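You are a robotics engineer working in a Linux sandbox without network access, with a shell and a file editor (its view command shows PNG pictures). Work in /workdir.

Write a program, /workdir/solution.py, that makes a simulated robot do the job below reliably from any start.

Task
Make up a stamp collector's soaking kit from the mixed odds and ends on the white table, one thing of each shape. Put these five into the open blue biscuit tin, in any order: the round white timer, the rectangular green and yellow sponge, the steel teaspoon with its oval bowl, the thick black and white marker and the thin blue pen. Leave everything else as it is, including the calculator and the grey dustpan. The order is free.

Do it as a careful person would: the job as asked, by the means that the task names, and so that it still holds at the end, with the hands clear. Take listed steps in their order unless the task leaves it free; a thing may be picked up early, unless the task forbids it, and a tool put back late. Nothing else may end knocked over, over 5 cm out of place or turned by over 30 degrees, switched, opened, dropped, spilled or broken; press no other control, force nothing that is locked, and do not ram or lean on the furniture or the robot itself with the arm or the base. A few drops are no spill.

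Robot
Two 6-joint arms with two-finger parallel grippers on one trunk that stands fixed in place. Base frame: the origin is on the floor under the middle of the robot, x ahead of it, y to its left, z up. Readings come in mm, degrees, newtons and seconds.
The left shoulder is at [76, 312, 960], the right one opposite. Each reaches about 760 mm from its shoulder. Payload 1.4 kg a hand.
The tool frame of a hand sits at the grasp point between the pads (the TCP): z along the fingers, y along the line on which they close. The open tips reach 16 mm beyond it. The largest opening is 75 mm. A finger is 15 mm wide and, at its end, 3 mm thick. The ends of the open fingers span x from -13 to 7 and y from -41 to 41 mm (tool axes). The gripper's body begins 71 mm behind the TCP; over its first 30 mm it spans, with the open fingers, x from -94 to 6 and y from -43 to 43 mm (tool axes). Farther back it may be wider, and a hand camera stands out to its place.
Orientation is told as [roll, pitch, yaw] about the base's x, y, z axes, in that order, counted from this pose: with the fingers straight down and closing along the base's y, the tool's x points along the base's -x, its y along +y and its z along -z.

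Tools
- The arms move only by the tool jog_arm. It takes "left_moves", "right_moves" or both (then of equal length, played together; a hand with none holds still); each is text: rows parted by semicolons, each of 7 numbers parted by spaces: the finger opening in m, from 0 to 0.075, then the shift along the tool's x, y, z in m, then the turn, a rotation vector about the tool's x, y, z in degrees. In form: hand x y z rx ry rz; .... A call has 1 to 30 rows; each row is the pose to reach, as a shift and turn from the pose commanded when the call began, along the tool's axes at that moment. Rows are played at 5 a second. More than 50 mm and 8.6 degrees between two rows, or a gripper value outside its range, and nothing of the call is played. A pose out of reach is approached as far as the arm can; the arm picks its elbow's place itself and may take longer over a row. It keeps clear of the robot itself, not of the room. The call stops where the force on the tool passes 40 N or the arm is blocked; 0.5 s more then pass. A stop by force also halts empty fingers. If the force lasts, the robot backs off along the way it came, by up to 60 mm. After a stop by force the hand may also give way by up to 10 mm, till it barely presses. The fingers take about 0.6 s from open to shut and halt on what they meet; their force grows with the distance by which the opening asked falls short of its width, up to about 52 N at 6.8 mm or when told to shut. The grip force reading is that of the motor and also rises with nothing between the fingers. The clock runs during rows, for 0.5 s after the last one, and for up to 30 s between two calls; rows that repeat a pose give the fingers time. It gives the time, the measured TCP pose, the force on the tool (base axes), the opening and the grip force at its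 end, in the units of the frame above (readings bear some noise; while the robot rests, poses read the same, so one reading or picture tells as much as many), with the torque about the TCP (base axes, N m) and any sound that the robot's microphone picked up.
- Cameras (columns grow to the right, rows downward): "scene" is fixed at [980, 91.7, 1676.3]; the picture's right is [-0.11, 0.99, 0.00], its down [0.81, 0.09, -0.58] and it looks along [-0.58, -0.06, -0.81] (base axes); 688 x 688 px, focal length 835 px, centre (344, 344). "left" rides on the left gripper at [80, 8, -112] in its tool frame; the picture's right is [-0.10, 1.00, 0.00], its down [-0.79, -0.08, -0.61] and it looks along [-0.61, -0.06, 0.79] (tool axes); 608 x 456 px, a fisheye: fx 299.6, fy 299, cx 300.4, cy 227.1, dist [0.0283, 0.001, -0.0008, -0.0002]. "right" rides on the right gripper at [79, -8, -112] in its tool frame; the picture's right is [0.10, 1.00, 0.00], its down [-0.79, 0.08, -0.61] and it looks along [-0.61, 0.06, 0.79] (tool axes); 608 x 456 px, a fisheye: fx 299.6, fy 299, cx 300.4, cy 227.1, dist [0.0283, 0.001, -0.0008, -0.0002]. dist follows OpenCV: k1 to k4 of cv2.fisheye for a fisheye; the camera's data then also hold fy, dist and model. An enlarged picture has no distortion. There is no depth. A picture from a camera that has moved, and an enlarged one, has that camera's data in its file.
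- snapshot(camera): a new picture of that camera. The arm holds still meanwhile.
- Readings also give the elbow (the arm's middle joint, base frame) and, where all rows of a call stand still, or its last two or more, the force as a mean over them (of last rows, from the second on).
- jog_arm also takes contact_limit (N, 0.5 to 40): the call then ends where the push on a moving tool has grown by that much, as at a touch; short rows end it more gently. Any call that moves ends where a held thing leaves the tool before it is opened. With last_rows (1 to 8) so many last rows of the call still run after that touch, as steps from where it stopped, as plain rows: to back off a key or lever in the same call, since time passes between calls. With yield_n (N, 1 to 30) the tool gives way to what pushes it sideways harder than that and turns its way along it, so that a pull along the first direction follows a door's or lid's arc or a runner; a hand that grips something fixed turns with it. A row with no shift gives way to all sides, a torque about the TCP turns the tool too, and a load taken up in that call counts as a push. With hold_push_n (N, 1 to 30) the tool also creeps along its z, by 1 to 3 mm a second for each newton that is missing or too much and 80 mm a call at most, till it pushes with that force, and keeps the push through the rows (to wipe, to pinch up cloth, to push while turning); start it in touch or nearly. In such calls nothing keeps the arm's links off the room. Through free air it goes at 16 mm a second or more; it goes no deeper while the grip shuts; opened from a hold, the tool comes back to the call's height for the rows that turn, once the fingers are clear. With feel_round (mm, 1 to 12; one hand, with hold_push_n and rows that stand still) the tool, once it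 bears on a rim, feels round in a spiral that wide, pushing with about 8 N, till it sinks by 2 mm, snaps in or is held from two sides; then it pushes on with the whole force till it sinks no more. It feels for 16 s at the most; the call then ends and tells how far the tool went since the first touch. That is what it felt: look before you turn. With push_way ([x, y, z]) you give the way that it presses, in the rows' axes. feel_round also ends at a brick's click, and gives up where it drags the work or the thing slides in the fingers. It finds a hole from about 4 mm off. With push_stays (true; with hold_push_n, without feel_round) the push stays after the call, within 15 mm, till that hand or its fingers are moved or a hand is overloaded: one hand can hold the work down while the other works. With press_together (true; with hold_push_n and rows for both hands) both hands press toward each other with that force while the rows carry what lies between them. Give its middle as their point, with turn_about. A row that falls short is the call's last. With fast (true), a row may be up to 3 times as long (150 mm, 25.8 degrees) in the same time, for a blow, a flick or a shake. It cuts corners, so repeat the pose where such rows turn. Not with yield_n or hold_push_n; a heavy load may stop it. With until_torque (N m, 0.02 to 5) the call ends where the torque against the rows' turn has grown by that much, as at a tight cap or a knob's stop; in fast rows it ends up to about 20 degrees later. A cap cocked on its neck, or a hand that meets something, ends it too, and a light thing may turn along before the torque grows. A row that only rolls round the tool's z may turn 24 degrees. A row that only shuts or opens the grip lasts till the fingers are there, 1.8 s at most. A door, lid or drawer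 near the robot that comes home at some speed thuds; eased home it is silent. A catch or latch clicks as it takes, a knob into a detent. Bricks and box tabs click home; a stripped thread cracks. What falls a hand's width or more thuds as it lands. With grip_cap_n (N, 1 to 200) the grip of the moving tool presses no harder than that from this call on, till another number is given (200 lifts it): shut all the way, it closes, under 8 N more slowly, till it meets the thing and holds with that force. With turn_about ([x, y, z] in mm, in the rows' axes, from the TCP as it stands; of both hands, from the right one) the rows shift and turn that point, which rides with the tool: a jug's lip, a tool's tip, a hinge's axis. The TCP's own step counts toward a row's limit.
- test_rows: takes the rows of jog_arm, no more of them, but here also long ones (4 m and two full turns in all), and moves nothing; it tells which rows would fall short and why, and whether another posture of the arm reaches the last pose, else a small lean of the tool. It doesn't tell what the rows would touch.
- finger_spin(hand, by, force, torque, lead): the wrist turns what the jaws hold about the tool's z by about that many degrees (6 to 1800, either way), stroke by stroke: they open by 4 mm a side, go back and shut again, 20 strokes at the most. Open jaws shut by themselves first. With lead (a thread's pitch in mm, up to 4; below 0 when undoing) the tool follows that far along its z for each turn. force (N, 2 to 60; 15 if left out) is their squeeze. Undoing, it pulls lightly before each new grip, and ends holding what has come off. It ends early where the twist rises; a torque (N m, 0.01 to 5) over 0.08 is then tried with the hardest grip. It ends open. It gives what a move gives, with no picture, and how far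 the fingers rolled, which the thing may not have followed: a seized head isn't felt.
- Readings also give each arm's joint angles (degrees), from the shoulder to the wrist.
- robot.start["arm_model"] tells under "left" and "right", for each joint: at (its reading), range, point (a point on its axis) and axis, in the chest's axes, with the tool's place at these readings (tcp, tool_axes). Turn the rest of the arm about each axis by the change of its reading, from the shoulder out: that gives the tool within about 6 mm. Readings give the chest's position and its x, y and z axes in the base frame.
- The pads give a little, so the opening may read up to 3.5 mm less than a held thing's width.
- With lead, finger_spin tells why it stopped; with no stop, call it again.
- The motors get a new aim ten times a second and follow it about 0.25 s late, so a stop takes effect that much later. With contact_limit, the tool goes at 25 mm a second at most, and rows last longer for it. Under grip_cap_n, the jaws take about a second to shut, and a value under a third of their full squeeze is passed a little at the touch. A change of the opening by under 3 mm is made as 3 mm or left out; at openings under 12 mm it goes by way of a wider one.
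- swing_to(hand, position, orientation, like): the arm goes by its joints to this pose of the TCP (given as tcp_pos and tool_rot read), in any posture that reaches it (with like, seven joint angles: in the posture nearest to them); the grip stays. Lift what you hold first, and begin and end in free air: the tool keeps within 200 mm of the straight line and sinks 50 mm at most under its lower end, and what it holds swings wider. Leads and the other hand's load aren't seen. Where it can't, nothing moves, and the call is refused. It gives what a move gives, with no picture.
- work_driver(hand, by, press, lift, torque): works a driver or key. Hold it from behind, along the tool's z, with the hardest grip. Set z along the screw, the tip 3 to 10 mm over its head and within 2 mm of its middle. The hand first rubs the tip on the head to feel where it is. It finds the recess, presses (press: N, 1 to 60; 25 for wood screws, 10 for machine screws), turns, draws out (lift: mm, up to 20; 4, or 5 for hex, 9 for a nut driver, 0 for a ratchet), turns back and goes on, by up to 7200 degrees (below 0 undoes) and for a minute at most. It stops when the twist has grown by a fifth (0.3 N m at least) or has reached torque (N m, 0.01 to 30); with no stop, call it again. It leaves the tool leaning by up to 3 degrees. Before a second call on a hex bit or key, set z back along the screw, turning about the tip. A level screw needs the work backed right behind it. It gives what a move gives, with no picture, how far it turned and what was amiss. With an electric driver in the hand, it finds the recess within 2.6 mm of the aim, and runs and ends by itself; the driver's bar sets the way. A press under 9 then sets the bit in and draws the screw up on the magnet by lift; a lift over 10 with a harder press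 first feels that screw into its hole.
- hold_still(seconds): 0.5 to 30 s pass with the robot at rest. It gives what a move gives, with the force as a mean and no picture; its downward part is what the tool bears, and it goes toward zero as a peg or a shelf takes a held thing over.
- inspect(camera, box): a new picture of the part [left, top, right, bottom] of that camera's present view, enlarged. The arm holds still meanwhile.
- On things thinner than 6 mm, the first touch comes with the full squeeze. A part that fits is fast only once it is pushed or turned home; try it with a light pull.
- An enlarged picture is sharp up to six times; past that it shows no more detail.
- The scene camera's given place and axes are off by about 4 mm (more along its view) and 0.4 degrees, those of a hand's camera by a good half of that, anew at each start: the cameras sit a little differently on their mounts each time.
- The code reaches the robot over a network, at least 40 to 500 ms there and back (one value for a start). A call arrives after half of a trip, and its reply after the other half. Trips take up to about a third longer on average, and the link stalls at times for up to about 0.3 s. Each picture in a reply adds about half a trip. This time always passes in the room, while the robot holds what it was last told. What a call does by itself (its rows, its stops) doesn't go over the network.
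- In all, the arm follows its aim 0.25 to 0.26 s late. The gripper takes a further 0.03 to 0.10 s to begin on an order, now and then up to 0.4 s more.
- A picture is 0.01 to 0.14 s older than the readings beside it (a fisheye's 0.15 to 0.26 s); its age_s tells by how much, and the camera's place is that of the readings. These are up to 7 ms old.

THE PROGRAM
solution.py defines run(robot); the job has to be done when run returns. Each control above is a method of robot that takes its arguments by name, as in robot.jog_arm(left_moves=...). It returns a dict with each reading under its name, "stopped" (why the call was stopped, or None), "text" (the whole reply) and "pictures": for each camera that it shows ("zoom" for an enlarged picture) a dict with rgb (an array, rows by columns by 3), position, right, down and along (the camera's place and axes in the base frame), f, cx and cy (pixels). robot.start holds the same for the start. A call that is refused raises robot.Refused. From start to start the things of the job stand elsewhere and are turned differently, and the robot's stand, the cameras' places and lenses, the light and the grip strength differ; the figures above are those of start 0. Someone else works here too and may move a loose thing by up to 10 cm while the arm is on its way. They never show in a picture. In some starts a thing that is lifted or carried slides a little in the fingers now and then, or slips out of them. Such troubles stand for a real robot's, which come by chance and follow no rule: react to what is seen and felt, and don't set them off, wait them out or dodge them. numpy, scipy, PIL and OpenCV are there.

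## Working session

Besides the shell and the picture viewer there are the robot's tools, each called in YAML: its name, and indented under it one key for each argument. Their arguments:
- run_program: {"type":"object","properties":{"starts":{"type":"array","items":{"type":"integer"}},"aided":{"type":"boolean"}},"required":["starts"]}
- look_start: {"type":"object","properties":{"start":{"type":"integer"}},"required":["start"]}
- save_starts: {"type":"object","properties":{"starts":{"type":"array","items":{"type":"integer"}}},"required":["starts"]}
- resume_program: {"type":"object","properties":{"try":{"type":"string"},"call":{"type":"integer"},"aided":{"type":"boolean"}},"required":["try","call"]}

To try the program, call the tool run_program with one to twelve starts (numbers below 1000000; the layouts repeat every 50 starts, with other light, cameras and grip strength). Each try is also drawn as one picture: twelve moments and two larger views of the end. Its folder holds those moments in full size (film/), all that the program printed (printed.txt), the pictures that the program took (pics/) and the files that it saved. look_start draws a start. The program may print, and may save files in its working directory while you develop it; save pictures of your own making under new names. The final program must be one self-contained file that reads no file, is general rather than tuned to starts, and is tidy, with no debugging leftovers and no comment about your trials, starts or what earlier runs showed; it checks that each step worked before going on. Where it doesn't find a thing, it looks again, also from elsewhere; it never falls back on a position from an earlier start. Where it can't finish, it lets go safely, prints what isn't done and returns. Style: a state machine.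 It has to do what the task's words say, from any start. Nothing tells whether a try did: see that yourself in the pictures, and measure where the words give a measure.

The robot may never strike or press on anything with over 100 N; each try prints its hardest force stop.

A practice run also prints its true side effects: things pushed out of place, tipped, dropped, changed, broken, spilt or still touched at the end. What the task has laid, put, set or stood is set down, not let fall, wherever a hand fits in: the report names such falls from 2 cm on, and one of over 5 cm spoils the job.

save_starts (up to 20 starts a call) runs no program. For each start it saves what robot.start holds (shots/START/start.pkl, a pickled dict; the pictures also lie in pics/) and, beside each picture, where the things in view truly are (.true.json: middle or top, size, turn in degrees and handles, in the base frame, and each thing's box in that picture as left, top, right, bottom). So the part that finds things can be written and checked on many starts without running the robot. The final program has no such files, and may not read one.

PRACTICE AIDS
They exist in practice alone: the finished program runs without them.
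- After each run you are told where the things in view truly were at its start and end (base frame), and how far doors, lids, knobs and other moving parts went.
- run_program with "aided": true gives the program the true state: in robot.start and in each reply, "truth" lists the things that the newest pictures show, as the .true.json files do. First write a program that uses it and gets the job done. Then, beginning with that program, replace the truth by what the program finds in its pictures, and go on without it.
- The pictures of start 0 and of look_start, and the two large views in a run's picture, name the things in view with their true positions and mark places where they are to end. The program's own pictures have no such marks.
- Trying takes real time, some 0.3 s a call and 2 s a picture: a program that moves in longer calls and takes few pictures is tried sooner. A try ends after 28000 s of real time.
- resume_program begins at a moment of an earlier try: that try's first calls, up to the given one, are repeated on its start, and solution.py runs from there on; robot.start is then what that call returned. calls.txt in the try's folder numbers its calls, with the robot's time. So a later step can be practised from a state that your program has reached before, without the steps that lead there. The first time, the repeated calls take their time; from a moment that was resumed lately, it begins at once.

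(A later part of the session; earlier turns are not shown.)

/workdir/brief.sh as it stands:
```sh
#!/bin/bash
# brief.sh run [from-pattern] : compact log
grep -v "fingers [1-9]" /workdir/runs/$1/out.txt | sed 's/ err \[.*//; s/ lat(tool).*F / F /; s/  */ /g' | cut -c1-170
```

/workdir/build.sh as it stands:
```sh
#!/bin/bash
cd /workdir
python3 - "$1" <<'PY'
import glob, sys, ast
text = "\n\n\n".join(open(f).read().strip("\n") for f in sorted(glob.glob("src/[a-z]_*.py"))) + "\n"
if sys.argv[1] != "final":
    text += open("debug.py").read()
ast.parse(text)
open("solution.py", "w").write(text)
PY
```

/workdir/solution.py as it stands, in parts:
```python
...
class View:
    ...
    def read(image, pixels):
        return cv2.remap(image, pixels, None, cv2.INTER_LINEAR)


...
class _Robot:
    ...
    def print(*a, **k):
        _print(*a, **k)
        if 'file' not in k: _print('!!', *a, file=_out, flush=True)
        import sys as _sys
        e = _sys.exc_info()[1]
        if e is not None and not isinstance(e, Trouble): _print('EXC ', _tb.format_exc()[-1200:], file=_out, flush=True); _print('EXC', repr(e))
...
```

run_program:
  starts: [87,137,187,520,405,80,81,82,84,86,217,179]
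  aided: true

```text
start 87: the program ran to its end; ended at 475 s after 366 calls; force stops 0; side effects: none; picture: runs/047_start87/film.png
truly, at the start (base frame, mm): kitchen timer middle [655.0, 230.0, 771.0], turned -90.0 degrees; biscuit tin top [691.0, -87.0, 754.0], turned -77.0 degrees; sponge middle [638.0, 125.0, 770.0]; marker pen middle [715.0, 170.0, 763.0], turned -90.0 degrees; teaspoon middle [478.0, -198.0, 757.0], turned 121.0 degrees; pen middle [617.0, -411.0, 755.0], turned 77.0 degrees
truly, at the end (base frame, mm): kitchen timer middle [667.0, -69.0, 803.0], turned -84.0 degrees; biscuit tin top [687.0, -82.0, 754.0], turned -79.0 degrees; sponge middle [681.0, -61.0, 770.0]; marker pen middle [708.0, -136.0, 763.0], turned -160.0 degrees; teaspoon middle [689.0, -121.0, 761.0], turned -165.0 degrees; pen middle [686.0, -100.0, 760.0], turned 19.0 degrees
truly, parts that move: dial turns from 0 (shut) to 355 (open) degrees: 0 at the start, 0 to 0 on the way, 0 at the end
lift, marker: not held: the fingers stand at 0 mm
set_down, marker: the left arm was stopped: stopped in row 1 (left hand): the held thing left the tool; the commanded pose is now the measured one
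All five things are in the tin.

start 137: the program ran to its end; ended at 741 s after 455 calls; force stops 0; side effects: none; picture: runs/047_start137/film.png
truly, at the start (base frame, mm): kitchen timer middle [655.0, 230.0, 771.0], turned -90.0 degrees; biscuit tin top [691.0, -87.0, 754.0], turned -77.0 degrees; sponge middle [638.0, 125.0, 770.0]; marker pen middle [715.0, 170.0, 763.0], turned -90.0 degrees; teaspoon middle [478.0, -198.0, 757.0], turned 121.0 degrees; pen middle [617.0, -411.0, 755.0], turned 77.0 degrees
truly, at the end (base frame, mm): kitchen timer middle [667.0, -70.0, 803.0], turned -87.0 degrees; biscuit tin top [691.0, -87.0, 754.0], turned -77.0 degrees; sponge middle [688.0, -60.0, 770.0]; marker pen middle [702.0, -125.0, 764.0], turned -153.0 degrees; teaspoon middle [692.0, -109.0, 761.0], turned -162.0 degrees; pen middle [727.0, -137.0, 758.0], turned 36.0 degrees
truly, parts that move: dial turns from 0 (shut) to 355 (open) degrees: 0 at the start, 0 to 0 on the way, 0 at the end
approach, teaspoon: not where it was
approach, teaspoon: not where it was
approach, teaspoon: not where it was
set_down, sponge: the hand met something 13 mm early
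All five things are in the tin.

start 187: the program ran to its end; ended at 561 s after 376 calls; force stops 0; side effects: none; picture: runs/047_start187/film.png
truly, at the start (base frame, mm): kitchen timer middle [655.0, 230.0, 771.0], turned -90.0 degrees; biscuit tin top [691.0, -87.0, 754.0], turned -77.0 degrees; sponge middle [638.0, 125.0, 770.0]; marker pen middle [715.0, 170.0, 763.0], turned -90.0 degrees; teaspoon middle [478.0, -198.0, 757.0], turned 121.0 degrees; pen middle [617.0, -411.0, 755.0], turned 77.0 degrees
truly, at the end (base frame, mm): kitchen timer middle [673.0, -112.0, 784.0], turned -72.0 degrees; biscuit tin top [690.0, -91.0, 754.0], turned -76.0 degrees; sponge middle [663.0, -47.0, 787.0]; marker pen middle [703.0, -144.0, 762.0], turned 13.0 degrees; teaspoon middle [690.0, -119.0, 761.0], turned -167.0 degrees; pen middle [684.0, -94.0, 759.0], turned 18.0 degrees
truly, parts that move: dial turns from 0 (shut) to 355 (open) degrees: 0 at the start, 0 to 0.1 on the way, 0 at the end
aim, marker: it isn't seen as it was from above
All five things are in the tin.

start 520: the program ran to its end; ended at 544 s after 338 calls; force stops 0; side effects: sponge was let fall 2 cm into its place; picture: runs/047_start520/film.png
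truly, at the start (base frame, mm): kitchen timer middle [618.0, 230.0, 771.0], turned -90.0 degrees; biscuit tin top [705.0, -91.0, 754.0], turned -96.0 degrees; sponge middle [601.0, 125.0, 770.0]; marker pen middle [678.0, 170.0, 763.0], turned -90.0 degrees; teaspoon middle [469.0, -99.0, 757.0], turned -59.0 degrees; pen middle [520.0, -268.0, 755.0], turned 13.0 degrees
truly, at the end (base frame, mm): kitchen timer middle [683.0, -71.0, 803.0], turned -97.0 degrees; biscuit tin top [705.0, -91.0, 754.0], turned -96.0 degrees; sponge middle [697.0, -58.0, 770.0]; marker pen middle [731.0, -142.0, 764.0], turned -154.0 degrees; teaspoon middle [700.0, -117.0, 761.0], turned 24.0 degrees; pen middle [695.0, -102.0, 760.0], turned 28.0 degrees
truly, parts that move: dial turns from 0 (shut) to 355 (open) degrees: 0 at the start, 0 to 0 on the way, 0 at the end
All five things are in the tin.

start 405: the program ran to its end; ended at 461 s after 352 calls; force stops 0; side effects: sponge was let fall 3 cm into its place; picture: runs/047_start405/film.png
truly, at the start (base frame, mm): kitchen timer middle [590.0, 186.0, 771.0], turned -90.0 degrees; biscuit tin top [683.0, -128.0, 754.0], turned 94.0 degrees; sponge middle [573.0, 81.0, 770.0]; marker pen middle [650.0, 126.0, 763.0], turned -90.0 degrees; teaspoon middle [463.0, -66.0, 757.0], turned 7.0 degrees; pen middle [528.0, -442.0, 755.0], turned 101.0 degrees
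truly, at the end (base frame, mm): kitchen timer middle [668.0, -96.0, 803.0], turned -103.0 degrees; sponge middle [676.0, -91.0, 770.0]; marker pen middle [681.0, -150.0, 762.0], turned -152.0 degrees; teaspoon middle [695.0, -171.0, 761.0], turned 22.0 degrees; pen middle [674.0, -135.0, 759.0], turned -155.0 degrees
truly, parts that move: dial turns from 0 (shut) to 355 (open) degrees: 0 at the start, 0 to 0 on the way, 0 at the end
aim, teaspoon: it isn't seen as it was from above
All five things are in the tin.

start 80: the program ran to its end; ended at 497 s after 369 calls; force stops 0; side effects: none; picture: runs/047_start80/film.png
truly, at the start (base frame, mm): kitchen timer middle [604.0, 230.0, 771.0], turned -90.0 degrees; biscuit tin top [648.0, -115.0, 754.0], turned -97.0 degrees; sponge middle [587.0, 125.0, 770.0]; marker pen middle [664.0, 170.0, 763.0], turned -90.0 degrees; teaspoon middle [449.0, -68.0, 757.0], turned 114.0 degrees; pen middle [512.0, -315.0, 755.0], turned 5.0 degrees
truly, at the end (base frame, mm): kitchen timer middle [650.0, -85.0, 803.0], turned -90.0 degrees; sponge middle [641.0, -83.0, 770.0]; marker pen middle [664.0, -141.0, 764.0], turned 19.0 degrees; teaspoon middle [656.0, -173.0, 761.0], turned 10.0 degrees; pen middle [654.0, -123.0, 760.0], turned 17.0 degrees
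truly, parts that move: dial turns from 0 (shut) to 355 (open) degrees: 0 at the start, 0 to 0.1 on the way, 0.1 at the end
aim, timer: it has moved
All five things are in the tin.

start 81: the program ran to its end; ended at 453 s after 306 calls; force stops 0; side effects: none; picture: runs/047_start81/film.png
truly, at the start (base frame, mm): kitchen timer middle [544.0, 180.0, 771.0], turned -90.0 degrees; biscuit tin top [603.0, -171.0, 754.0], turned -78.0 degrees; sponge middle [527.0, 75.0, 770.0]; marker pen middle [604.0, 120.0, 763.0], turned -90.0 degrees; teaspoon middle [417.0, -69.0, 757.0], turned -91.0 degrees; pen middle [441.0, -313.0, 755.0], turned 112.0 degrees; biscuit tin middle [603.0, -171.0, 792.0], turned -78.0 degrees; dial middle [544.0, 180.0, 802.0], turned to 0.0 degrees (shut 0.0, open 355.0)
truly, at the end (base frame, mm): kitchen timer middle [599.0, -145.0, 803.0], turned -87.0 degrees; sponge middle [600.0, -142.0, 770.0]; marker pen middle [612.0, -201.0, 764.0], turned 10.0 degrees; teaspoon middle [611.0, -219.0, 761.0], turned -162.0 degrees; pen middle [599.0, -185.0, 758.0], turned -170.0 degrees; funnel middle [677.0, -370.0, 856.0], turned -90.0 degrees
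truly, parts that move: dial turns from 0 (shut) to 355 (open) degrees: 0 at the start, 0 to 0.2 on the way, 0.2 at the end
approach, teaspoon: not where it was
All five things are in the tin.

start 82: the program ran to its end; ended at 484 s after 392 calls; force stops 0; side effects: none; picture: runs/047_start82/film.png
truly, at the start (base frame, mm): kitchen timer middle [529.0, 230.0, 771.0], turned -90.0 degrees; biscuit tin top [569.0, -95.0, 754.0], turned -179.0 degrees; sponge middle [512.0, 125.0, 770.0]; marker pen middle [589.0, 170.0, 763.0], turned -90.0 degrees; teaspoon middle [347.0, -170.0, 757.0], turned -88.0 degrees; pen middle [372.0, -304.0, 755.0], turned -36.0 degrees; biscuit tin middle [569.0, -95.0, 792.0], turned -179.0 degrees; dial middle [529.0, 230.0, 802.0], turned to 0.0 degrees (shut 0.0, open 355.0)
truly, at the end (base frame, mm): kitchen timer middle [545.0, -76.0, 803.0], turned -74.0 degrees; biscuit tin top [570.0, -97.0, 754.0], turned -179.0 degrees; sponge middle [561.0, -69.0, 770.0]; marker pen middle [583.0, -125.0, 764.0], turned 19.0 degrees; teaspoon middle [596.0, -142.0, 761.0], turned -156.0 degrees; pen middle [573.0, -113.0, 759.0], turned 17.0 degrees
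truly, parts that move: dial turns from 0 (shut) to 355 (open) degrees: 0 at the start, 0 to 0.1 on the way, 0.1 at the end
carry, teaspoon: the right arm was stopped: stopped in row 6 (right hand): the held thing left the tool; the commanded pose is now the measured one
lift, timer: the left arm was stopped: stopped in row 1 (left hand): the held thing left the tool; the commanded pose is now the measured one
All five things are in the tin.

start 84: the program ran to its end; ended at 399 s after 330 calls; force stops 0; side effects: none; picture: runs/047_start84/film.png
truly, at the start (base frame, mm): kitchen timer middle [583.0, 230.0, 771.0], turned -90.0 degrees; biscuit tin top [624.0, -80.0, 754.0], turned 97.0 degrees; sponge middle [566.0, 125.0, 770.0]; marker pen middle [643.0, 170.0, 763.0], turned -90.0 degrees; teaspoon middle [385.0, 21.0, 757.0], turned -91.0 degrees; pen middle [475.0, -302.0, 755.0], turned 100.0 degrees
truly, at the end (base frame, mm): kitchen timer middle [609.0, -50.0, 803.0], turned -71.0 degrees; biscuit tin top [623.0, -79.0, 754.0], turned 97.0 degrees; sponge middle [613.0, -44.0, 770.0]; marker pen middle [648.0, -129.0, 763.0], turned 29.0 degrees; teaspoon middle [638.0, -110.0, 761.0], turned -160.0 degrees; pen middle [622.0, -91.0, 759.0], turned -159.0 degrees
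truly, parts that move: dial turns from 0 (shut) to 355 (open) degrees: 0 at the start, 0 to 0 on the way, 0 at the end
All five things are in the tin.

start 86: the program ran to its end; ended at 488 s after 357 calls; force stops 0; side effects: none; picture: runs/047_start86/film.png
truly, at the start (base frame, mm): kitchen timer middle [545.0, 280.0, 771.0], turned -90.0 degrees; biscuit tin top [556.0, -54.0, 754.0], turned -1.0 degrees; sponge middle [528.0, 175.0, 770.0]; marker pen middle [605.0, 220.0, 763.0], turned -90.0 degrees; teaspoon middle [367.0, -143.0, 757.0], turned -25.0 degrees; pen middle [395.0, -289.0, 755.0], turned -59.0 degrees; biscuit tin middle [556.0, -54.0, 792.0], turned -1.0 degrees; dial middle [545.0, 280.0, 802.0], turned to 0.0 degrees (shut 0.0, open 355.0)
truly, at the end (base frame, mm): kitchen timer middle [545.0, -29.0, 803.0], turned -79.0 degrees; biscuit tin top [558.0, -55.0, 754.0], turned -2.0 degrees; sponge middle [540.0, -30.0, 770.0]; marker pen middle [574.0, -109.0, 762.0], turned 16.0 degrees; teaspoon middle [558.0, -90.0, 761.0], turned 17.0 degrees; pen middle [556.0, -67.0, 759.0], turned 26.0 degrees
truly, parts that move: dial turns from 0 (shut) to 355 (open) degrees: 0 at the start, 0 to 0 on the way, 0 at the end
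lift, timer: the left arm was stopped: stopped in row 2 (left hand): the held thing left the tool; the commanded pose is now the measured one
All five things are in the tin.

start 217: the program ran to its end; ended at 480 s after 349 calls; force stops 0; side effects: none; picture: runs/047_start217/film.png
truly, at the start (base frame, mm): kitchen timer middle [546.0, 230.0, 771.0], turned -90.0 degrees; biscuit tin top [606.0, -100.0, 754.0], turned -90.0 degrees; sponge middle [529.0, 125.0, 770.0]; marker pen middle [606.0, 170.0, 763.0], turned -90.0 degrees; teaspoon middle [410.0, -189.0, 757.0], turned -141.0 degrees; pen middle [512.0, -358.0, 755.0], turned 83.0 degrees; biscuit tin middle [606.0, -100.0, 792.0], turned -90.0 degrees; dial middle [546.0, 230.0, 802.0], turned to 0.0 degrees (shut 0.0, open 355.0); funnel middle [677.0, -320.0, 856.0], turned -90.0 degrees
truly, at the end (base frame, mm): kitchen timer middle [599.0, -62.0, 803.0], turned -59.0 degrees; biscuit tin top [608.0, -101.0, 754.0], turned -90.0 degrees; sponge middle [590.0, -63.0, 770.0]; marker pen middle [626.0, -148.0, 762.0], turned 25.0 degrees; teaspoon middle [608.0, -131.0, 761.0], turned -163.0 degrees; pen middle [600.0, -108.0, 758.0], turned -160.0 degrees
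truly, parts that move: dial turns from 0 (shut) to 355 (open) degrees: 0 at the start, 0 to 0 on the way, 0 at the end
approach, teaspoon: not where it was
All five things are in the tin.

start 179: the program ran to its end; ended at 396 s after 318 calls; force stops 0; side effects: none; picture: runs/047_start179/film.png
truly, at the start (base frame, mm): kitchen timer middle [558.0, 180.0, 771.0], turned -90.0 degrees; biscuit tin top [586.0, -160.0, 754.0], turned -162.0 degrees; sponge middle [541.0, 75.0, 770.0]; marker pen middle [618.0, 120.0, 763.0], turned -90.0 degrees; teaspoon middle [417.0, -271.0, 757.0], turned 94.0 degrees; pen middle [461.0, -412.0, 755.0], turned 13.0 degrees; dial middle [558.0, 180.0, 802.0], turned to 0.0 degrees (shut 0.0, open 355.0); biscuit tin middle [586.0, -160.0, 792.0], turned -162.0 degrees; dustpan middle [636.0, 120.0, 782.0], turned 180.0 degrees
truly, at the end (base frame, mm): kitchen timer middle [578.0, -134.0, 803.0], turned -84.0 degrees; biscuit tin top [586.0, -161.0, 754.0], turned -162.0 degrees; sponge middle [581.0, -131.0, 770.0]; marker pen middle [600.0, -210.0, 768.0], turned 7.0 degrees; teaspoon middle [589.0, -197.0, 761.0], turned 9.0 degrees; pen middle [593.0, -178.0, 758.0], turned 16.0 degrees; funnel middle [677.0, -370.0, 856.0], turned -90.0 degrees
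truly, parts that move: dial turns from 0 (shut) to 355 (open) degrees: 0 at the start, 0 to 0 on the way, 0 at the end
All five things are in the tin.
```

```bash
cd /workdir && for s in 137 81 217; do echo == $s; ./brief.sh 047_start$s | awk '/GRIP teaspoon/{exit} 1' | grep -v "travel miss\|reloc [^t]" | cut -c1-140; done
```

```text
== 137
[0] SURVEY teaspoon
 reloc timer [653. 232. 750.] was None 0.98/1.0 
 look#0 scene +jar 0.53/1.0 +bisc0.91/1.0 +spon0.90/1.0 +time0.98/1.0 +mark0.91/1.0 -pen0.53/0.5 +dust0.54/0.9
 look#1 right +bisc0.93/0.7 -pen0.83/0.5 -teas0.64/1.0
 look#2 left -pen0.29/1.0 -teas0.71/1.0
[0] CHOOSE teaspoon
[0] SEARCH teaspoon
 look#3 scene +bisc0.91/1.0 +spon0.92/1.0 +time0.98/1.0 +mark0.91/1.0 -dust0.55/1.0 -pen0.52/0.5 -teas0.52/1.0
 look#4 right +bisc0.94/0.7 +spon0.67/0.9 -mark0.64/0.2 +pen0.84/0.9 -teas0.40/1.0
 look#5 right +bisc0.90/0.9 +spon0.77/1.0 +time0.87/0.8 +mark0.63/0.5 +pen0.91/0.7 -dust0.75/0.5 -teas0.55/0.7
 reloc teaspoon [ 482. -201. 749.] was None 0.61/1.0 zoom
 look#6 right +bisc0.93/0.9 +pen0.87/1.0 +teas0.61/1.0
[10] CHOOSE teaspoon
 grip teaspoon right cost 1.6 TIN xyz [ 480. -197. 765.] post [ 4. -46. -84.] slack 93 bank 0 open 34 standoff 0
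[10] APPROACH teaspoon
 look#7 right +bisc0.88/0.6 +pen0.89/1.0 -teas0.47/0.8
!! approach, teaspoon: not where it was
[14] RECOVER teaspoon
 look#8 right +bisc0.90/0.6 +pen0.90/1.0 -teas0.44/0.8
[21] CHOOSE teaspoon
[21] SEARCH teaspoon
 look#9 scene +bisc0.90/1.0 +spon0.93/1.0 +time0.98/1.0 +mark0.91/1.0 -pen0.23/1.0 +dust0.63/1.0 -teas0.52/1.0
 look#10 right +bisc0.94/0.7 +spon0.62/1.0 +time0.86/0.3 -mark0.43/0.3 +pen0.82/0.9 +dust0.72/0.7 -teas0.40/1.0
 look#11 right +bisc0.91/0.9 +spon0.76/1.0 +time0.93/0.8 +mark0.56/0.5 +pen0.89/0.7 +dust0.73/0.6 -teas0.45/1.0
 reloc teaspoon [ 482. -200. 750.] was None 0.61/1.0 zoom
 look#12 right +bisc0.92/1.0 +pen0.87/1.0 +teas0.62/1.0
[31] CHOOSE teaspoon
 grip teaspoon right cost 1.6 TIN xyz [ 481. -197. 765.] post [ 5. -46. -84.] slack 95 bank 0 open 34 standoff 0
[31] APPROACH teaspoon
 look#13 right +bisc0.89/0.6 +pen0.90/1.0 -teas0.54/1.0
!! approach, teaspoon: not where it was
[37] RECOVER teaspoon
 look#14 right +bisc0.90/0.6 +pen0.90/1.0 -teas0.35/1.0
[43] CHOOSE teaspoon
[43] SEARCH teaspoon
 look#15 scene +bisc0.90/1.0 +spon0.93/1.0 +time0.98/1.0 +mark0.91/1.0 -pen0.21/1.0 +dust0.64/1.0 -teas0.52/1.0
 look#16 right +bisc0.94/0.7 +spon0.66/1.0 +time0.98/0.4 -mark0.40/0.3 +pen0.84/0.9 +dust0.74/0.7 -teas0.40/1.0
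 look#17 right +bisc0.91/0.9 +spon0.78/1.0 +time0.94/0.8 +mark0.60/0.5 +pen0.91/0.6 +dust0.70/0.6 -teas0.49/0.8
 reloc teaspoon [ 483. -199. 749.] was None 0.64/1.0 zoom
 look#18 right +bisc0.91/1.0 +pen0.85/1.0 +teas0.64/1.0
[53] CHOOSE teaspoon
 grip teaspoon right cost 2.6 TIN xyz [ 482. -195. 765.] post [ 3. -46. -85.] slack 90 bank 0 open 34 standoff 0
[53] APPROACH teaspoon
 look#19 right +bisc0.88/0.6 +pen0.91/1.0 -teas0.50/0.8
!! approach, teaspoon: not where it was
[57] RECOVER teaspoon
 look#20 right +bisc0.89/0.6 +pen0.87/1.0 -teas0.34/0.8
[63] CHOOSE teaspoon
[63] SEARCH teaspoon
 look#21 scene +bisc0.90/1.0 +spon0.92/1.0 +time0.98/1.0 +mark0.91/1.0 -pen0.19/1.0 +dust0.64/1.0 -teas0.51/1.0
 look#22 right +bisc0.93/0.7 +spon0.66/1.0 +time0.92/0.3 -mark0.43/0.4 +pen0.82/1.0 +dust0.73/0.7 -teas0.53/1.0
 look#23 right +bisc0.90/0.9 +spon0.78/1.0 +time0.87/0.8 +mark0.58/0.4 +pen0.93/0.7 +dust0.74/0.6 -teas0.47/1.0
 reloc teaspoon [ 483. -199. 750.] was None 0.64/1.0 zoom
 look#24 right +bisc0.94/1.0 +pen0.88/1.0 +teas0.64/1.0
[74] CHOOSE teaspoon
 grip teaspoon right cost 0.4 RELAY xyz [ 483. -199. 767.] post [ 5. -15. -73.] slack 96 bank -0 open 34 standoff 0
[74] APPROACH teaspoon
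 look#25 right +bisc0.87/0.7 +pen0.86/1.0 +teas0.73/1.0
[76] AIM teaspoon
 lower 12/16 17/16 14/12 6/7 6/5 4/4 1/2 -> left -0.2 F [0.2, 0.8, 1.1] at [ 484. -199. 789.]
 look#26 right +bisc0.89/0.6 +pen0.85/0.7 +teas0.67/1.0
== 81
[0] SURVEY teaspoon
 reloc timer [546. 174. 750.] was None 0.98/1.0 
 look#0 scene +jar 0.51/0.4 +bisc0.86/1.0 +spon0.99/1.0 +time0.98/1.0 +mark0.96/1.0 +pen0.84/1.0 +dust0.73/1.0
 reloc teaspoon [419. -75. 749.] was None 0.77/1.0 zoom
 look#1 right +bisc0.90/0.7 +spon0.99/0.3 +time0.99/0.6 +pen0.94/1.0 +dust0.98/0.3 +teas0.78/0.8
 look#2 left +spon0.88/0.9 +time0.97/0.3
[1] CHOOSE teaspoon
 grip teaspoon right cost 0.5 TIN xyz [418. -76. 767.] post [14. 25. 60.] slack 139 bank 0 open 34 standoff 0
[1] APPROACH teaspoon
 look#3 right +spon0.70/0.3 +mark0.82/0.5 +dust0.73/0.8 -teas0.45/0.8
!! approach, teaspoon: not where it was
[6] RECOVER teaspoon
 look#4 right -bisc0.43/0.2 +spon0.93/0.8 +mark0.86/1.0 +dust0.72/0.9 -teas0.64/1.0
[15] CHOOSE teaspoon
[15] SEARCH teaspoon
 look#5 scene +bisc0.87/1.0 +spon1.00/1.0 +time0.98/1.0 +mark0.94/1.0 +pen0.87/1.0 +dust0.75/1.0 -teas0.44/1.0
 reloc teaspoon [ 339. -113. 750.] was None 0.77/1.0 zoom
 look#6 right +bisc0.93/0.8 +spon0.83/0.6 +mark0.70/0.4 +pen0.93/1.0 +dust0.85/0.9 +teas0.77/1.0
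[22] CHOOSE teaspoon
 grip teaspoon right cost 0.5 TIN xyz [ 339. -115. 767.] post [10. 26. 68.] slack 143 bank 0 open 34 standoff 0
[22] APPROACH teaspoon
 look#7 right +spon0.63/1.0 +time0.92/0.3 +mark0.87/0.6 +dust0.75/0.5 +teas0.82/1.0
[24] AIM teaspoon
 lower -1/0 11/13 9/9 6/6 3/4 3/4 5/2 -> left -3.7 F [-1.1, 0.2, 1.9] at [ 337. -116. 786.]
 look#8 right +spon0.58/1.0 +time0.92/0.7 -mark0.34/0.3 +dust0.74/0.5 +teas0.69/1.0
== 217
[0] SURVEY teaspoon
 reloc timer [545. 239. 750.] was None 0.97/0.9 
 look#0 scene +jar 0.53/1.0 +bisc0.87/0.9 +spon0.98/0.9 +time0.98/0.9 +mark0.85/1.0 +pen0.85/1.0 +dust0.63/0.8
 reloc teaspoon [ 409. -188. 749.] was None 0.63/1.0 zoom
 look#1 right +bisc0.97/0.6 +spon0.98/0.6 +time0.96/0.9 +pen0.94/0.6 +dust0.92/0.3 +teas0.67/1.0
 look#2 left -spon0.00/0.0 -dust0.85/0.1
[1] CHOOSE teaspoon
 grip teaspoon right cost 0.2 TIN xyz [ 407. -190. 767.] post [26. 12. 23.] slack 123 bank 0 open 34 standoff 0
[1] APPROACH teaspoon
 look#3 right -bisc0.81/0.2 -mark0.15/0.3 +pen0.97/0.5 -teas0.36/0.8
!! approach, teaspoon: not where it was
[4] RECOVER teaspoon
 look#4 right +bisc0.89/0.7 +mark1.00/0.4 +pen0.93/0.8 +dust0.79/0.7 -teas0.61/1.0
[12] CHOOSE teaspoon
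[12] SEARCH teaspoon
 reloc teaspoon [ 391. -256. 750.] was None 0.62/1.0 zoom
 look#5 scene +bisc0.78/1.0 +spon0.99/0.9 +time0.97/0.9 +mark0.83/1.0 +pen0.85/1.0 +dust0.58/0.8 +teas0.63/1.0
[15] CHOOSE teaspoon
 grip teaspoon right cost 0.3 TIN xyz [ 390. -257. 767.] post [23. 17. 35.] slack 104 bank 0 open 34 standoff 0
[15] APPROACH teaspoon
 look#6 right +bisc0.89/0.8 -mark0.21/0.3 +pen0.93/1.0 +teas0.83/0.9
[17] AIM teaspoon
 lower 5/0 9/14 11/11 6/6 4/4 3/4 4/2 -> left -1.3 F [0.2, -1.0, 1.1] at [ 389. -256. 788.]
 look#7 right +pen0.94/0.9 +teas0.78/1.0
```

View /workdir/runs/047_start187/film.png

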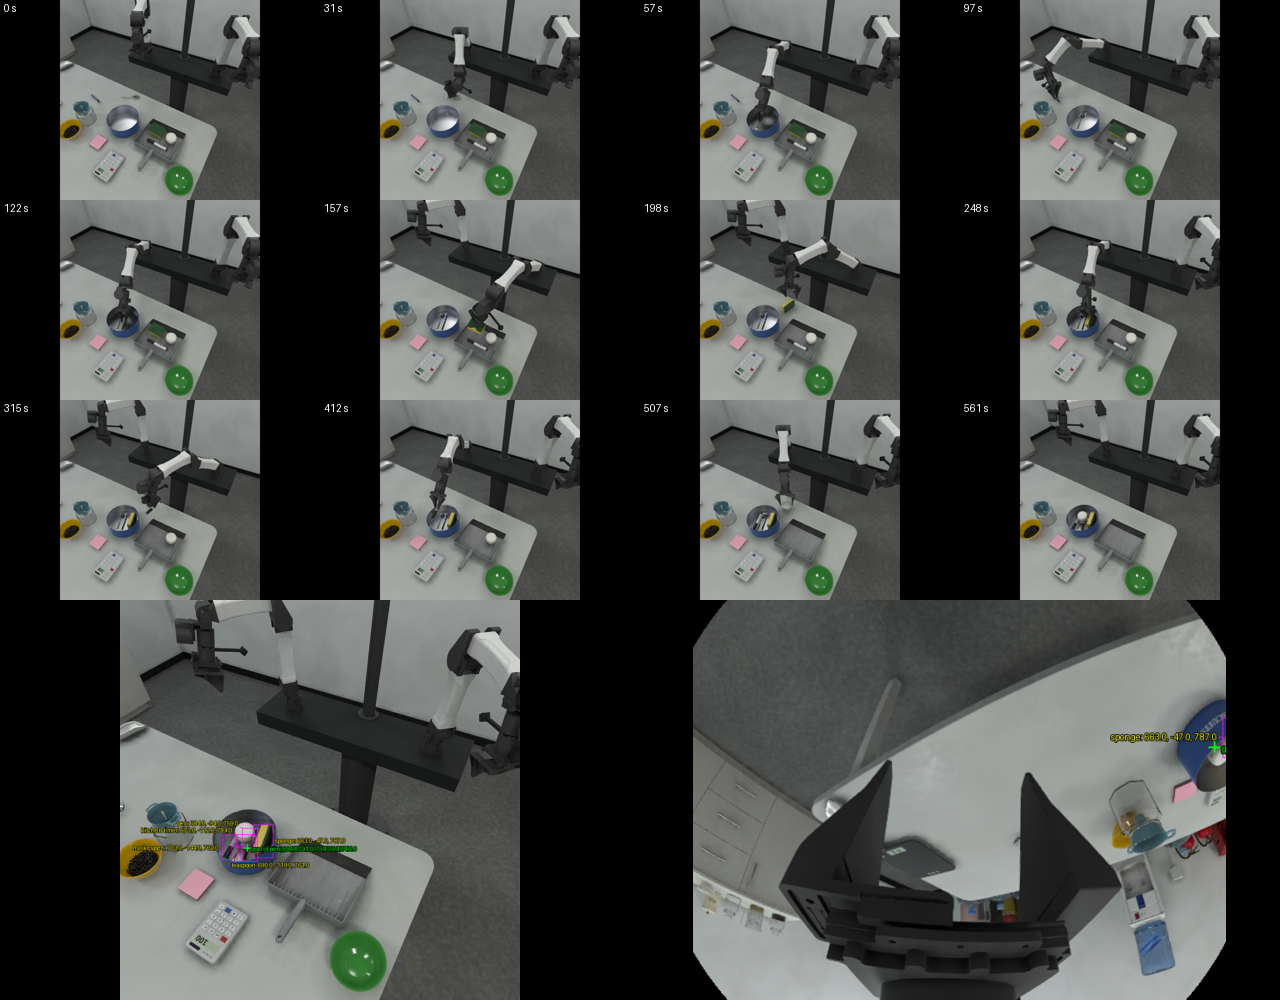

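```bash
cd /workdir && rm -rf src_bak_047 && cp -r src src_bak_047 && ./build.sh final && python3 - <<'PY'
import ast, re, tokenize, io
t=open('solution.py').read(); tree=ast.parse(t)
print('lines',t.count('\n'),'longest',max(map(len,t.split('\n'))))
defs=[n.name for n in ast.walk(tree) if isinstance(n,(ast.FunctionDef,ast.ClassDef))]+[x.id for n in tree.body if isinstance(n,ast.Assign) for tg in n.targets for x in ast.walk(tg) if isinstance(x,ast.Name)]
print('used once:',[d for d in defs if len(re.findall(r'\b'+d+r'\b',t))<2])
print('file/debug use:',re.findall(r'\bopen\(|pickle|truth|imwrite|_log',t))
print('prints:',re.findall(r'print\(.*',t))
for k in tokenize.generate_tokens(io.StringIO(t).readline):
    if k.type==tokenize.COMMENT and '-----' not in k.string: print(k.start[0],k.string)
PY
```

```text
lines 1658 longest 120
used once: ['survey', 'choose', 'approach', 'aim', 'reach_in', 'carry', 'set_down', 'shed', 'verify', 'recover', 'give_up', 'report']
file/debug use: []
prints: ['print(f"{state.name.lower()}, {self.thing.name}: {trouble}")', 'print("Not in the tin: " + ", ".join(missing) if missing else "All five things are in the tin.")']
125 # the turn about z after which it looks the same; 0 for round things
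126 # the least match that counts as having seen it
178 # parts that may be lighter or darker than what is behind them
431 # Cuts through a finger from its tip to its root: z, the x of its slanted edge, its thickness.
542 # they may lie on top of the others
543 # the surest first
549 # Standard deviations of twists (three angles, three shifts).
558 # a match that needs no closer look
560 # A picture with the told pose of what carries its camera, the camera's pose on that, and the camera's way to take one.
585 # the way up that each thing lies
586 # the things that may have tipped over or fallen
587 # the poses of the hand
623 # -- readings and true poses
645 # -- the filter
688 # -- finding things in a shot
745 # it may be the camera that has moved
757 # the pan's bright edges look like a spoon's handle
849 # where it is gripped
850 # the finger gaps between which it is held
851 # of the fingers as they come down around it, the usual one first
852 # of the squeeze, in N
853 # grip points along its length, clear of steps such as a cap's edge
854 # of its long axis
855 # how high above its bottom the fingertips stay
856 # how far the hand may well lean along its closing line
857 # how far aside of its long axis it touches the ground when it leans
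858 # its place in the tin, away from the shoulder and to the left
859 # how far from that place it may well lie
891 # at: where the thing comes to rest. fall: how far above that it is let go.
985 # one failure may be chance
990 # into a corner the fingers feel their way
1010 # else it may roll or topple off what is below it
1067 # lying along the table's near edge, it could roll over it
1102 # the most that joint friction swallows of a move
1103 # how far the command may lie beyond what the hand touches
1104 # from lower down, a hand's camera sees flat things too much from the side
1105 # a thing that lies farther along the tool's x runs out of the picture
1120 # the form of the thing in the hand, and its pose in tool axes
1146 # -- seeing
1175 # -- moving
1307 # the cost of taking a thing out of its turn
1308 # Where a hand looks from in a search: its side, then the wrist's bearing and distance from the shoulder.
1311 # with the wrist's height and the hand's tilt
1350 # the goals left to try for the thing in hand, the next one first
1351 # the things that the hand's camera has missed or misread from close by
1359 # a failed step, a refused call or a fault: the hand draws back in any case
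1367 # -- helpers
1419 # -- states
1427 # it is tall enough to be in the hand's way
1446 # it would be in the hand's way there
1539 # it has met the ground early, and rises as the fingers close
1583 # a finger that brushed it on the way up could set it rolling
1592 # the camera has to see over the rim
```

run_program:
  starts: [40,41,42,43,44,45,46,47,48,49]

```text
start 40: the program ran to its end; ended at 480 s after 355 calls; force stops 0; side effects: none; picture: runs/048_start40/film.png
truly, at the start (base frame, mm): kitchen timer middle [554.0, 180.0, 771.0], turned -90.0 degrees; biscuit tin top [590.0, -141.0, 754.0], turned -8.0 degrees; sponge middle [537.0, 75.0, 770.0]; marker pen middle [614.0, 120.0, 763.0], turned -90.0 degrees; teaspoon middle [366.0, -27.0, 757.0], turned 114.0 degrees; pen middle [401.0, -247.0, 755.0], turned 106.0 degrees; biscuit tin middle [590.0, -141.0, 792.0], turned -8.0 degrees
truly, at the end (base frame, mm): kitchen timer middle [583.0, -115.0, 803.0], turned -80.0 degrees; biscuit tin top [589.0, -139.0, 754.0], turned -8.0 degrees; sponge middle [581.0, -116.0, 770.0]; marker pen middle [602.0, -173.0, 764.0], turned 22.0 degrees; teaspoon middle [602.0, -191.0, 761.0], turned 14.0 degrees; pen middle [592.0, -160.0, 759.0], turned -157.0 degrees; funnel middle [677.0, -370.0, 856.0], turned -90.0 degrees
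truly, parts that move: dial turns from 0 (shut) to 355 (open) degrees: 0 at the start, 0 to 0.3 on the way, 0.3 at the end
lift, timer: the right arm was stopped: stopped in row 1 (right hand): the held thing left the tool; the commanded pose is now the measured one
All five things are in the tin.

start 41: the program ran to its end; ended at 446 s after 344 calls; force stops 0; side effects: none; picture: runs/048_start41/film.png
truly, at the start (base frame, mm): kitchen timer middle [529.0, 280.0, 771.0], turned -90.0 degrees; biscuit tin top [589.0, -50.0, 754.0], turned -90.0 degrees; sponge middle [512.0, 175.0, 770.0]; marker pen middle [589.0, 220.0, 763.0], turned -90.0 degrees; teaspoon middle [385.0, -96.0, 757.0], turned 13.0 degrees; pen middle [347.0, -247.0, 755.0], turned 100.0 degrees; dial middle [529.0, 280.0, 802.0], turned to 0.0 degrees (shut 0.0, open 355.0); biscuit tin middle [589.0, -50.0, 792.0], turned -90.0 degrees
truly, at the end (base frame, mm): kitchen timer middle [590.0, -25.0, 807.0], turned -104.0 degrees; sponge middle [583.0, -31.0, 774.0]; marker pen middle [610.0, -98.0, 763.0], turned 23.0 degrees; teaspoon middle [587.0, -81.0, 761.0], turned 23.0 degrees; pen middle [582.0, -67.0, 760.0], turned -151.0 degrees
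truly, parts that move: dial turns from 0 (shut) to 355 (open) degrees: 0 at the start, 0 to 0 on the way, 0 at the end
aim, teaspoon: it isn't seen as it was from above
All five things are in the tin.

start 42: the program ran to its end; ended at 587 s after 385 calls; force stops 0; side effects: none; picture: runs/048_start42/film.png
truly, at the start (base frame, mm): kitchen timer middle [628.0, 180.0, 771.0], turned -90.0 degrees; biscuit tin top [688.0, -150.0, 754.0], turned -90.0 degrees; sponge middle [611.0, 75.0, 770.0]; marker pen middle [688.0, 120.0, 763.0], turned -90.0 degrees; teaspoon middle [465.0, -121.0, 757.0], turned 66.0 degrees; pen middle [674.0, -279.0, 755.0], turned 3.0 degrees
truly, at the end (base frame, mm): kitchen timer middle [693.0, -133.0, 808.0], turned -91.0 degrees; sponge middle [698.0, -138.0, 776.0]; marker pen middle [705.0, -204.0, 767.0], turned -162.0 degrees; teaspoon middle [701.0, -186.0, 761.0], turned 17.0 degrees; pen middle [689.0, -162.0, 758.0], turned 15.0 degrees
truly, parts that move: dial turns from 0 (shut) to 355 (open) degrees: 0 at the start, 0 to 0.3 on the way, 0.3 at the end
aim, pen: it has moved
lift, marker: not held: the fingers stand at 0 mm
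All five things are in the tin.

start 43: the program ran to its end; ended at 456 s after 327 calls; force stops 0; side effects: none; picture: runs/048_start43/film.png
truly, at the start (base frame, mm): kitchen timer middle [569.0, 180.0, 771.0], turned -90.0 degrees; biscuit tin top [615.0, -134.0, 754.0], turned -177.0 degrees; sponge middle [552.0, 75.0, 770.0]; marker pen middle [629.0, 120.0, 763.0], turned -90.0 degrees; teaspoon middle [425.0, -60.0, 757.0], turned -153.0 degrees; pen middle [503.0, -422.0, 755.0], turned -76.0 degrees; biscuit tin middle [615.0, -134.0, 792.0], turned -177.0 degrees
truly, at the end (base frame, mm): kitchen timer middle [612.0, -112.0, 803.0], turned -96.0 degrees; biscuit tin top [617.0, -137.0, 754.0], turned -177.0 degrees; sponge middle [611.0, -109.0, 770.0]; marker pen middle [620.0, -161.0, 764.0], turned -170.0 degrees; teaspoon middle [626.0, -178.0, 761.0], turned -163.0 degrees; pen middle [616.0, -148.0, 758.0], turned 13.0 degrees
truly, parts that move: dial turns from 0 (shut) to 355 (open) degrees: 0 at the start, 0 to 0 on the way, 0 at the end
All five things are in the tin.

start 44: the program ran to its end; ended at 516 s after 351 calls; force stops 0; side effects: none; picture: runs/048_start44/film.png
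truly, at the start (base frame, mm): kitchen timer middle [534.0, 230.0, 771.0], turned -90.0 degrees; biscuit tin top [594.0, -100.0, 754.0], turned -90.0 degrees; sponge middle [517.0, 125.0, 770.0]; marker pen middle [594.0, 170.0, 763.0], turned -90.0 degrees; teaspoon middle [384.0, 49.0, 757.0], turned 66.0 degrees; pen middle [463.0, -251.0, 755.0], turned 12.0 degrees; biscuit tin middle [594.0, -100.0, 792.0], turned -90.0 degrees; dial middle [534.0, 230.0, 802.0], turned to 0.0 degrees (shut 0.0, open 355.0)
truly, at the end (base frame, mm): kitchen timer middle [591.0, -82.0, 803.0], turned -99.0 degrees; biscuit tin top [597.0, -101.0, 754.0], turned -90.0 degrees; sponge middle [585.0, -80.0, 770.0]; marker pen middle [609.0, -135.0, 769.0], turned 27.0 degrees; teaspoon middle [613.0, -147.0, 761.0], turned 23.0 degrees; pen middle [599.0, -123.0, 758.0], turned 15.0 degrees
truly, parts that move: dial turns from 0 (shut) to 355 (open) degrees: 0 at the start, 0 to 0 on the way, 0 at the end
lift, teaspoon: the right arm was stopped: stopped in row 2 (right hand): the held thing left the tool; the commanded pose is now the measured one
All five things are in the tin.

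start 45: the program ran to its end; ended at 493 s after 331 calls; force stops 0; side effects: none; picture: runs/048_start45/film.png
truly, at the start (base frame, mm): kitchen timer middle [653.0, 230.0, 771.0], turned -90.0 degrees; biscuit tin top [698.0, -124.0, 754.0], turned -79.0 degrees; sponge middle [636.0, 125.0, 770.0]; marker pen middle [713.0, 170.0, 763.0], turned -90.0 degrees; teaspoon middle [473.0, -70.0, 757.0], turned -124.0 degrees; pen middle [501.0, -237.0, 755.0], turned 142.0 degrees
truly, at the end (base frame, mm): kitchen timer middle [691.0, -134.0, 782.0], turned -60.0 degrees; biscuit tin top [698.0, -124.0, 754.0], turned -79.0 degrees; sponge middle [690.0, -65.0, 787.0]; marker pen middle [764.0, 123.0, 763.0], turned -91.0 degrees; teaspoon middle [707.0, -160.0, 761.0], turned -165.0 degrees; pen middle [705.0, -125.0, 758.0], turned -163.0 degrees
truly, parts that move: dial turns from 0 (shut) to 355 (open) degrees: 0 at the start, 0 to 0.1 on the way, 0.1 at the end
lift, marker: not held: the fingers stand at 0 mm
choose, marker: no way to grip it and to lay it down
choose, marker: no way to grip it and to lay it down
choose, marker: no way to grip it and to lay it down
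choose, marker: no way to grip it and to lay it down
choose, marker: no way to grip it and to lay it down
choose, marker: no way to grip it and to lay it down
choose, marker: no way to grip it and to lay it down
Not in the tin: marker

start 46: the program ran to its end; ended at 528 s after 374 calls; force stops 0; side effects: none; picture: runs/048_start46/film.png
truly, at the start (base frame, mm): kitchen timer middle [590.0, 257.0, 771.0], turned -90.0 degrees; biscuit tin top [650.0, -73.0, 754.0], turned -90.0 degrees; sponge middle [573.0, 152.0, 770.0]; marker pen middle [650.0, 197.0, 763.0], turned -90.0 degrees; teaspoon middle [503.0, -15.0, 757.0], turned 85.0 degrees; pen middle [599.0, -324.0, 755.0], turned 42.0 degrees
truly, at the end (base frame, mm): kitchen timer middle [644.0, -43.0, 803.0], turned -88.0 degrees; biscuit tin top [651.0, -66.0, 754.0], turned -91.0 degrees; sponge middle [641.0, -40.0, 770.0]; marker pen middle [652.0, -79.0, 762.0], turned -159.0 degrees; teaspoon middle [668.0, -111.0, 761.0], turned 22.0 degrees; pen middle [654.0, -100.0, 758.0], turned 24.0 degrees
truly, parts that move: dial turns from 0 (shut) to 355 (open) degrees: 0 at the start, 0 to 0 on the way, 0 at the end
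search, teaspoon: not found
All five things are in the tin.

start 47: the program ran to its end; ended at 418 s after 324 calls; force stops 0; side effects: none; picture: runs/048_start47/film.png
truly, at the start (base frame, mm): kitchen timer middle [604.0, 230.0, 771.0], turned -90.0 degrees; biscuit tin top [646.0, -92.0, 754.0], turned -7.0 degrees; sponge middle [587.0, 125.0, 770.0]; marker pen middle [664.0, 170.0, 763.0], turned -90.0 degrees; teaspoon middle [405.0, -86.0, 757.0], turned -89.0 degrees; pen middle [563.0, -377.0, 755.0], turned -154.0 degrees
truly, at the end (base frame, mm): kitchen timer middle [644.0, -61.0, 803.0], turned -73.0 degrees; sponge middle [627.0, -59.0, 770.0]; marker pen middle [663.0, -139.0, 763.0], turned 20.0 degrees; teaspoon middle [659.0, -121.0, 761.0], turned -167.0 degrees; pen middle [647.0, -101.0, 759.0], turned -160.0 degrees
truly, parts that move: dial turns from 0 (shut) to 355 (open) degrees: 0 at the start, 0 to 0 on the way, 0 at the end
All five things are in the tin.

start 48: the program ran to its end; ended at 401 s after 270 calls; force stops 0; side effects: none; picture: runs/048_start48/film.png
truly, at the start (base frame, mm): kitchen timer middle [490.0, 189.0, 771.0], turned -90.0 degrees; biscuit tin top [550.0, -141.0, 754.0], turned -90.0 degrees; sponge middle [473.0, 84.0, 770.0]; marker pen middle [550.0, 129.0, 763.0], turned -90.0 degrees; teaspoon middle [410.0, -92.0, 757.0], turned 87.0 degrees; pen middle [425.0, -406.0, 755.0], turned -147.0 degrees; biscuit tin middle [550.0, -141.0, 792.0], turned -90.0 degrees; dial middle [490.0, 189.0, 802.0], turned to 0.0 degrees (shut 0.0, open 355.0)
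truly, at the end (base frame, mm): kitchen timer middle [549.0, -113.0, 803.0], turned -109.0 degrees; biscuit tin top [552.0, -144.0, 754.0], turned -91.0 degrees; sponge middle [547.0, -113.0, 770.0]; marker pen middle [563.0, -169.0, 764.0], turned 24.0 degrees; teaspoon middle [562.0, -189.0, 761.0], turned 17.0 degrees; pen middle [551.0, -157.0, 759.0], turned -155.0 degrees
truly, parts that move: dial turns from 0 (shut) to 355 (open) degrees: 0 at the start, 0 to 0 on the way, 0 at the end
aim, teaspoon: it isn't seen as it was from above
All five things are in the tin.

start 49: the program ran to its end; ended at 379 s after 253 calls; force stops 0; side effects: none; picture: runs/048_start49/film.png
truly, at the start (base frame, mm): kitchen timer middle [555.0, 180.0, 771.0], turned -90.0 degrees; biscuit tin top [601.0, -226.0, 754.0], turned 3.0 degrees; sponge middle [538.0, 75.0, 770.0]; marker pen middle [615.0, 120.0, 763.0], turned -90.0 degrees; teaspoon middle [453.0, -142.0, 757.0], turned -89.0 degrees; pen middle [574.0, -429.0, 755.0], turned -168.0 degrees; biscuit tin middle [601.0, -226.0, 792.0], turned 3.0 degrees; dial middle [555.0, 180.0, 802.0], turned to 0.0 degrees (shut 0.0, open 355.0)
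truly, at the end (base frame, mm): kitchen timer middle [602.0, -207.0, 803.0], turned -117.0 degrees; biscuit tin top [602.0, -228.0, 754.0], turned 3.0 degrees; sponge middle [601.0, -204.0, 770.0]; marker pen middle [605.0, -258.0, 762.0], turned -174.0 degrees; teaspoon middle [612.0, -279.0, 761.0], turned -169.0 degrees; pen middle [597.0, -244.0, 760.0], turned -173.0 degrees
truly, parts that move: dial turns from 0 (shut) to 355 (open) degrees: 0 at the start, 0 to 0.1 on the way, 0.1 at the end
All five things are in the tin.
```

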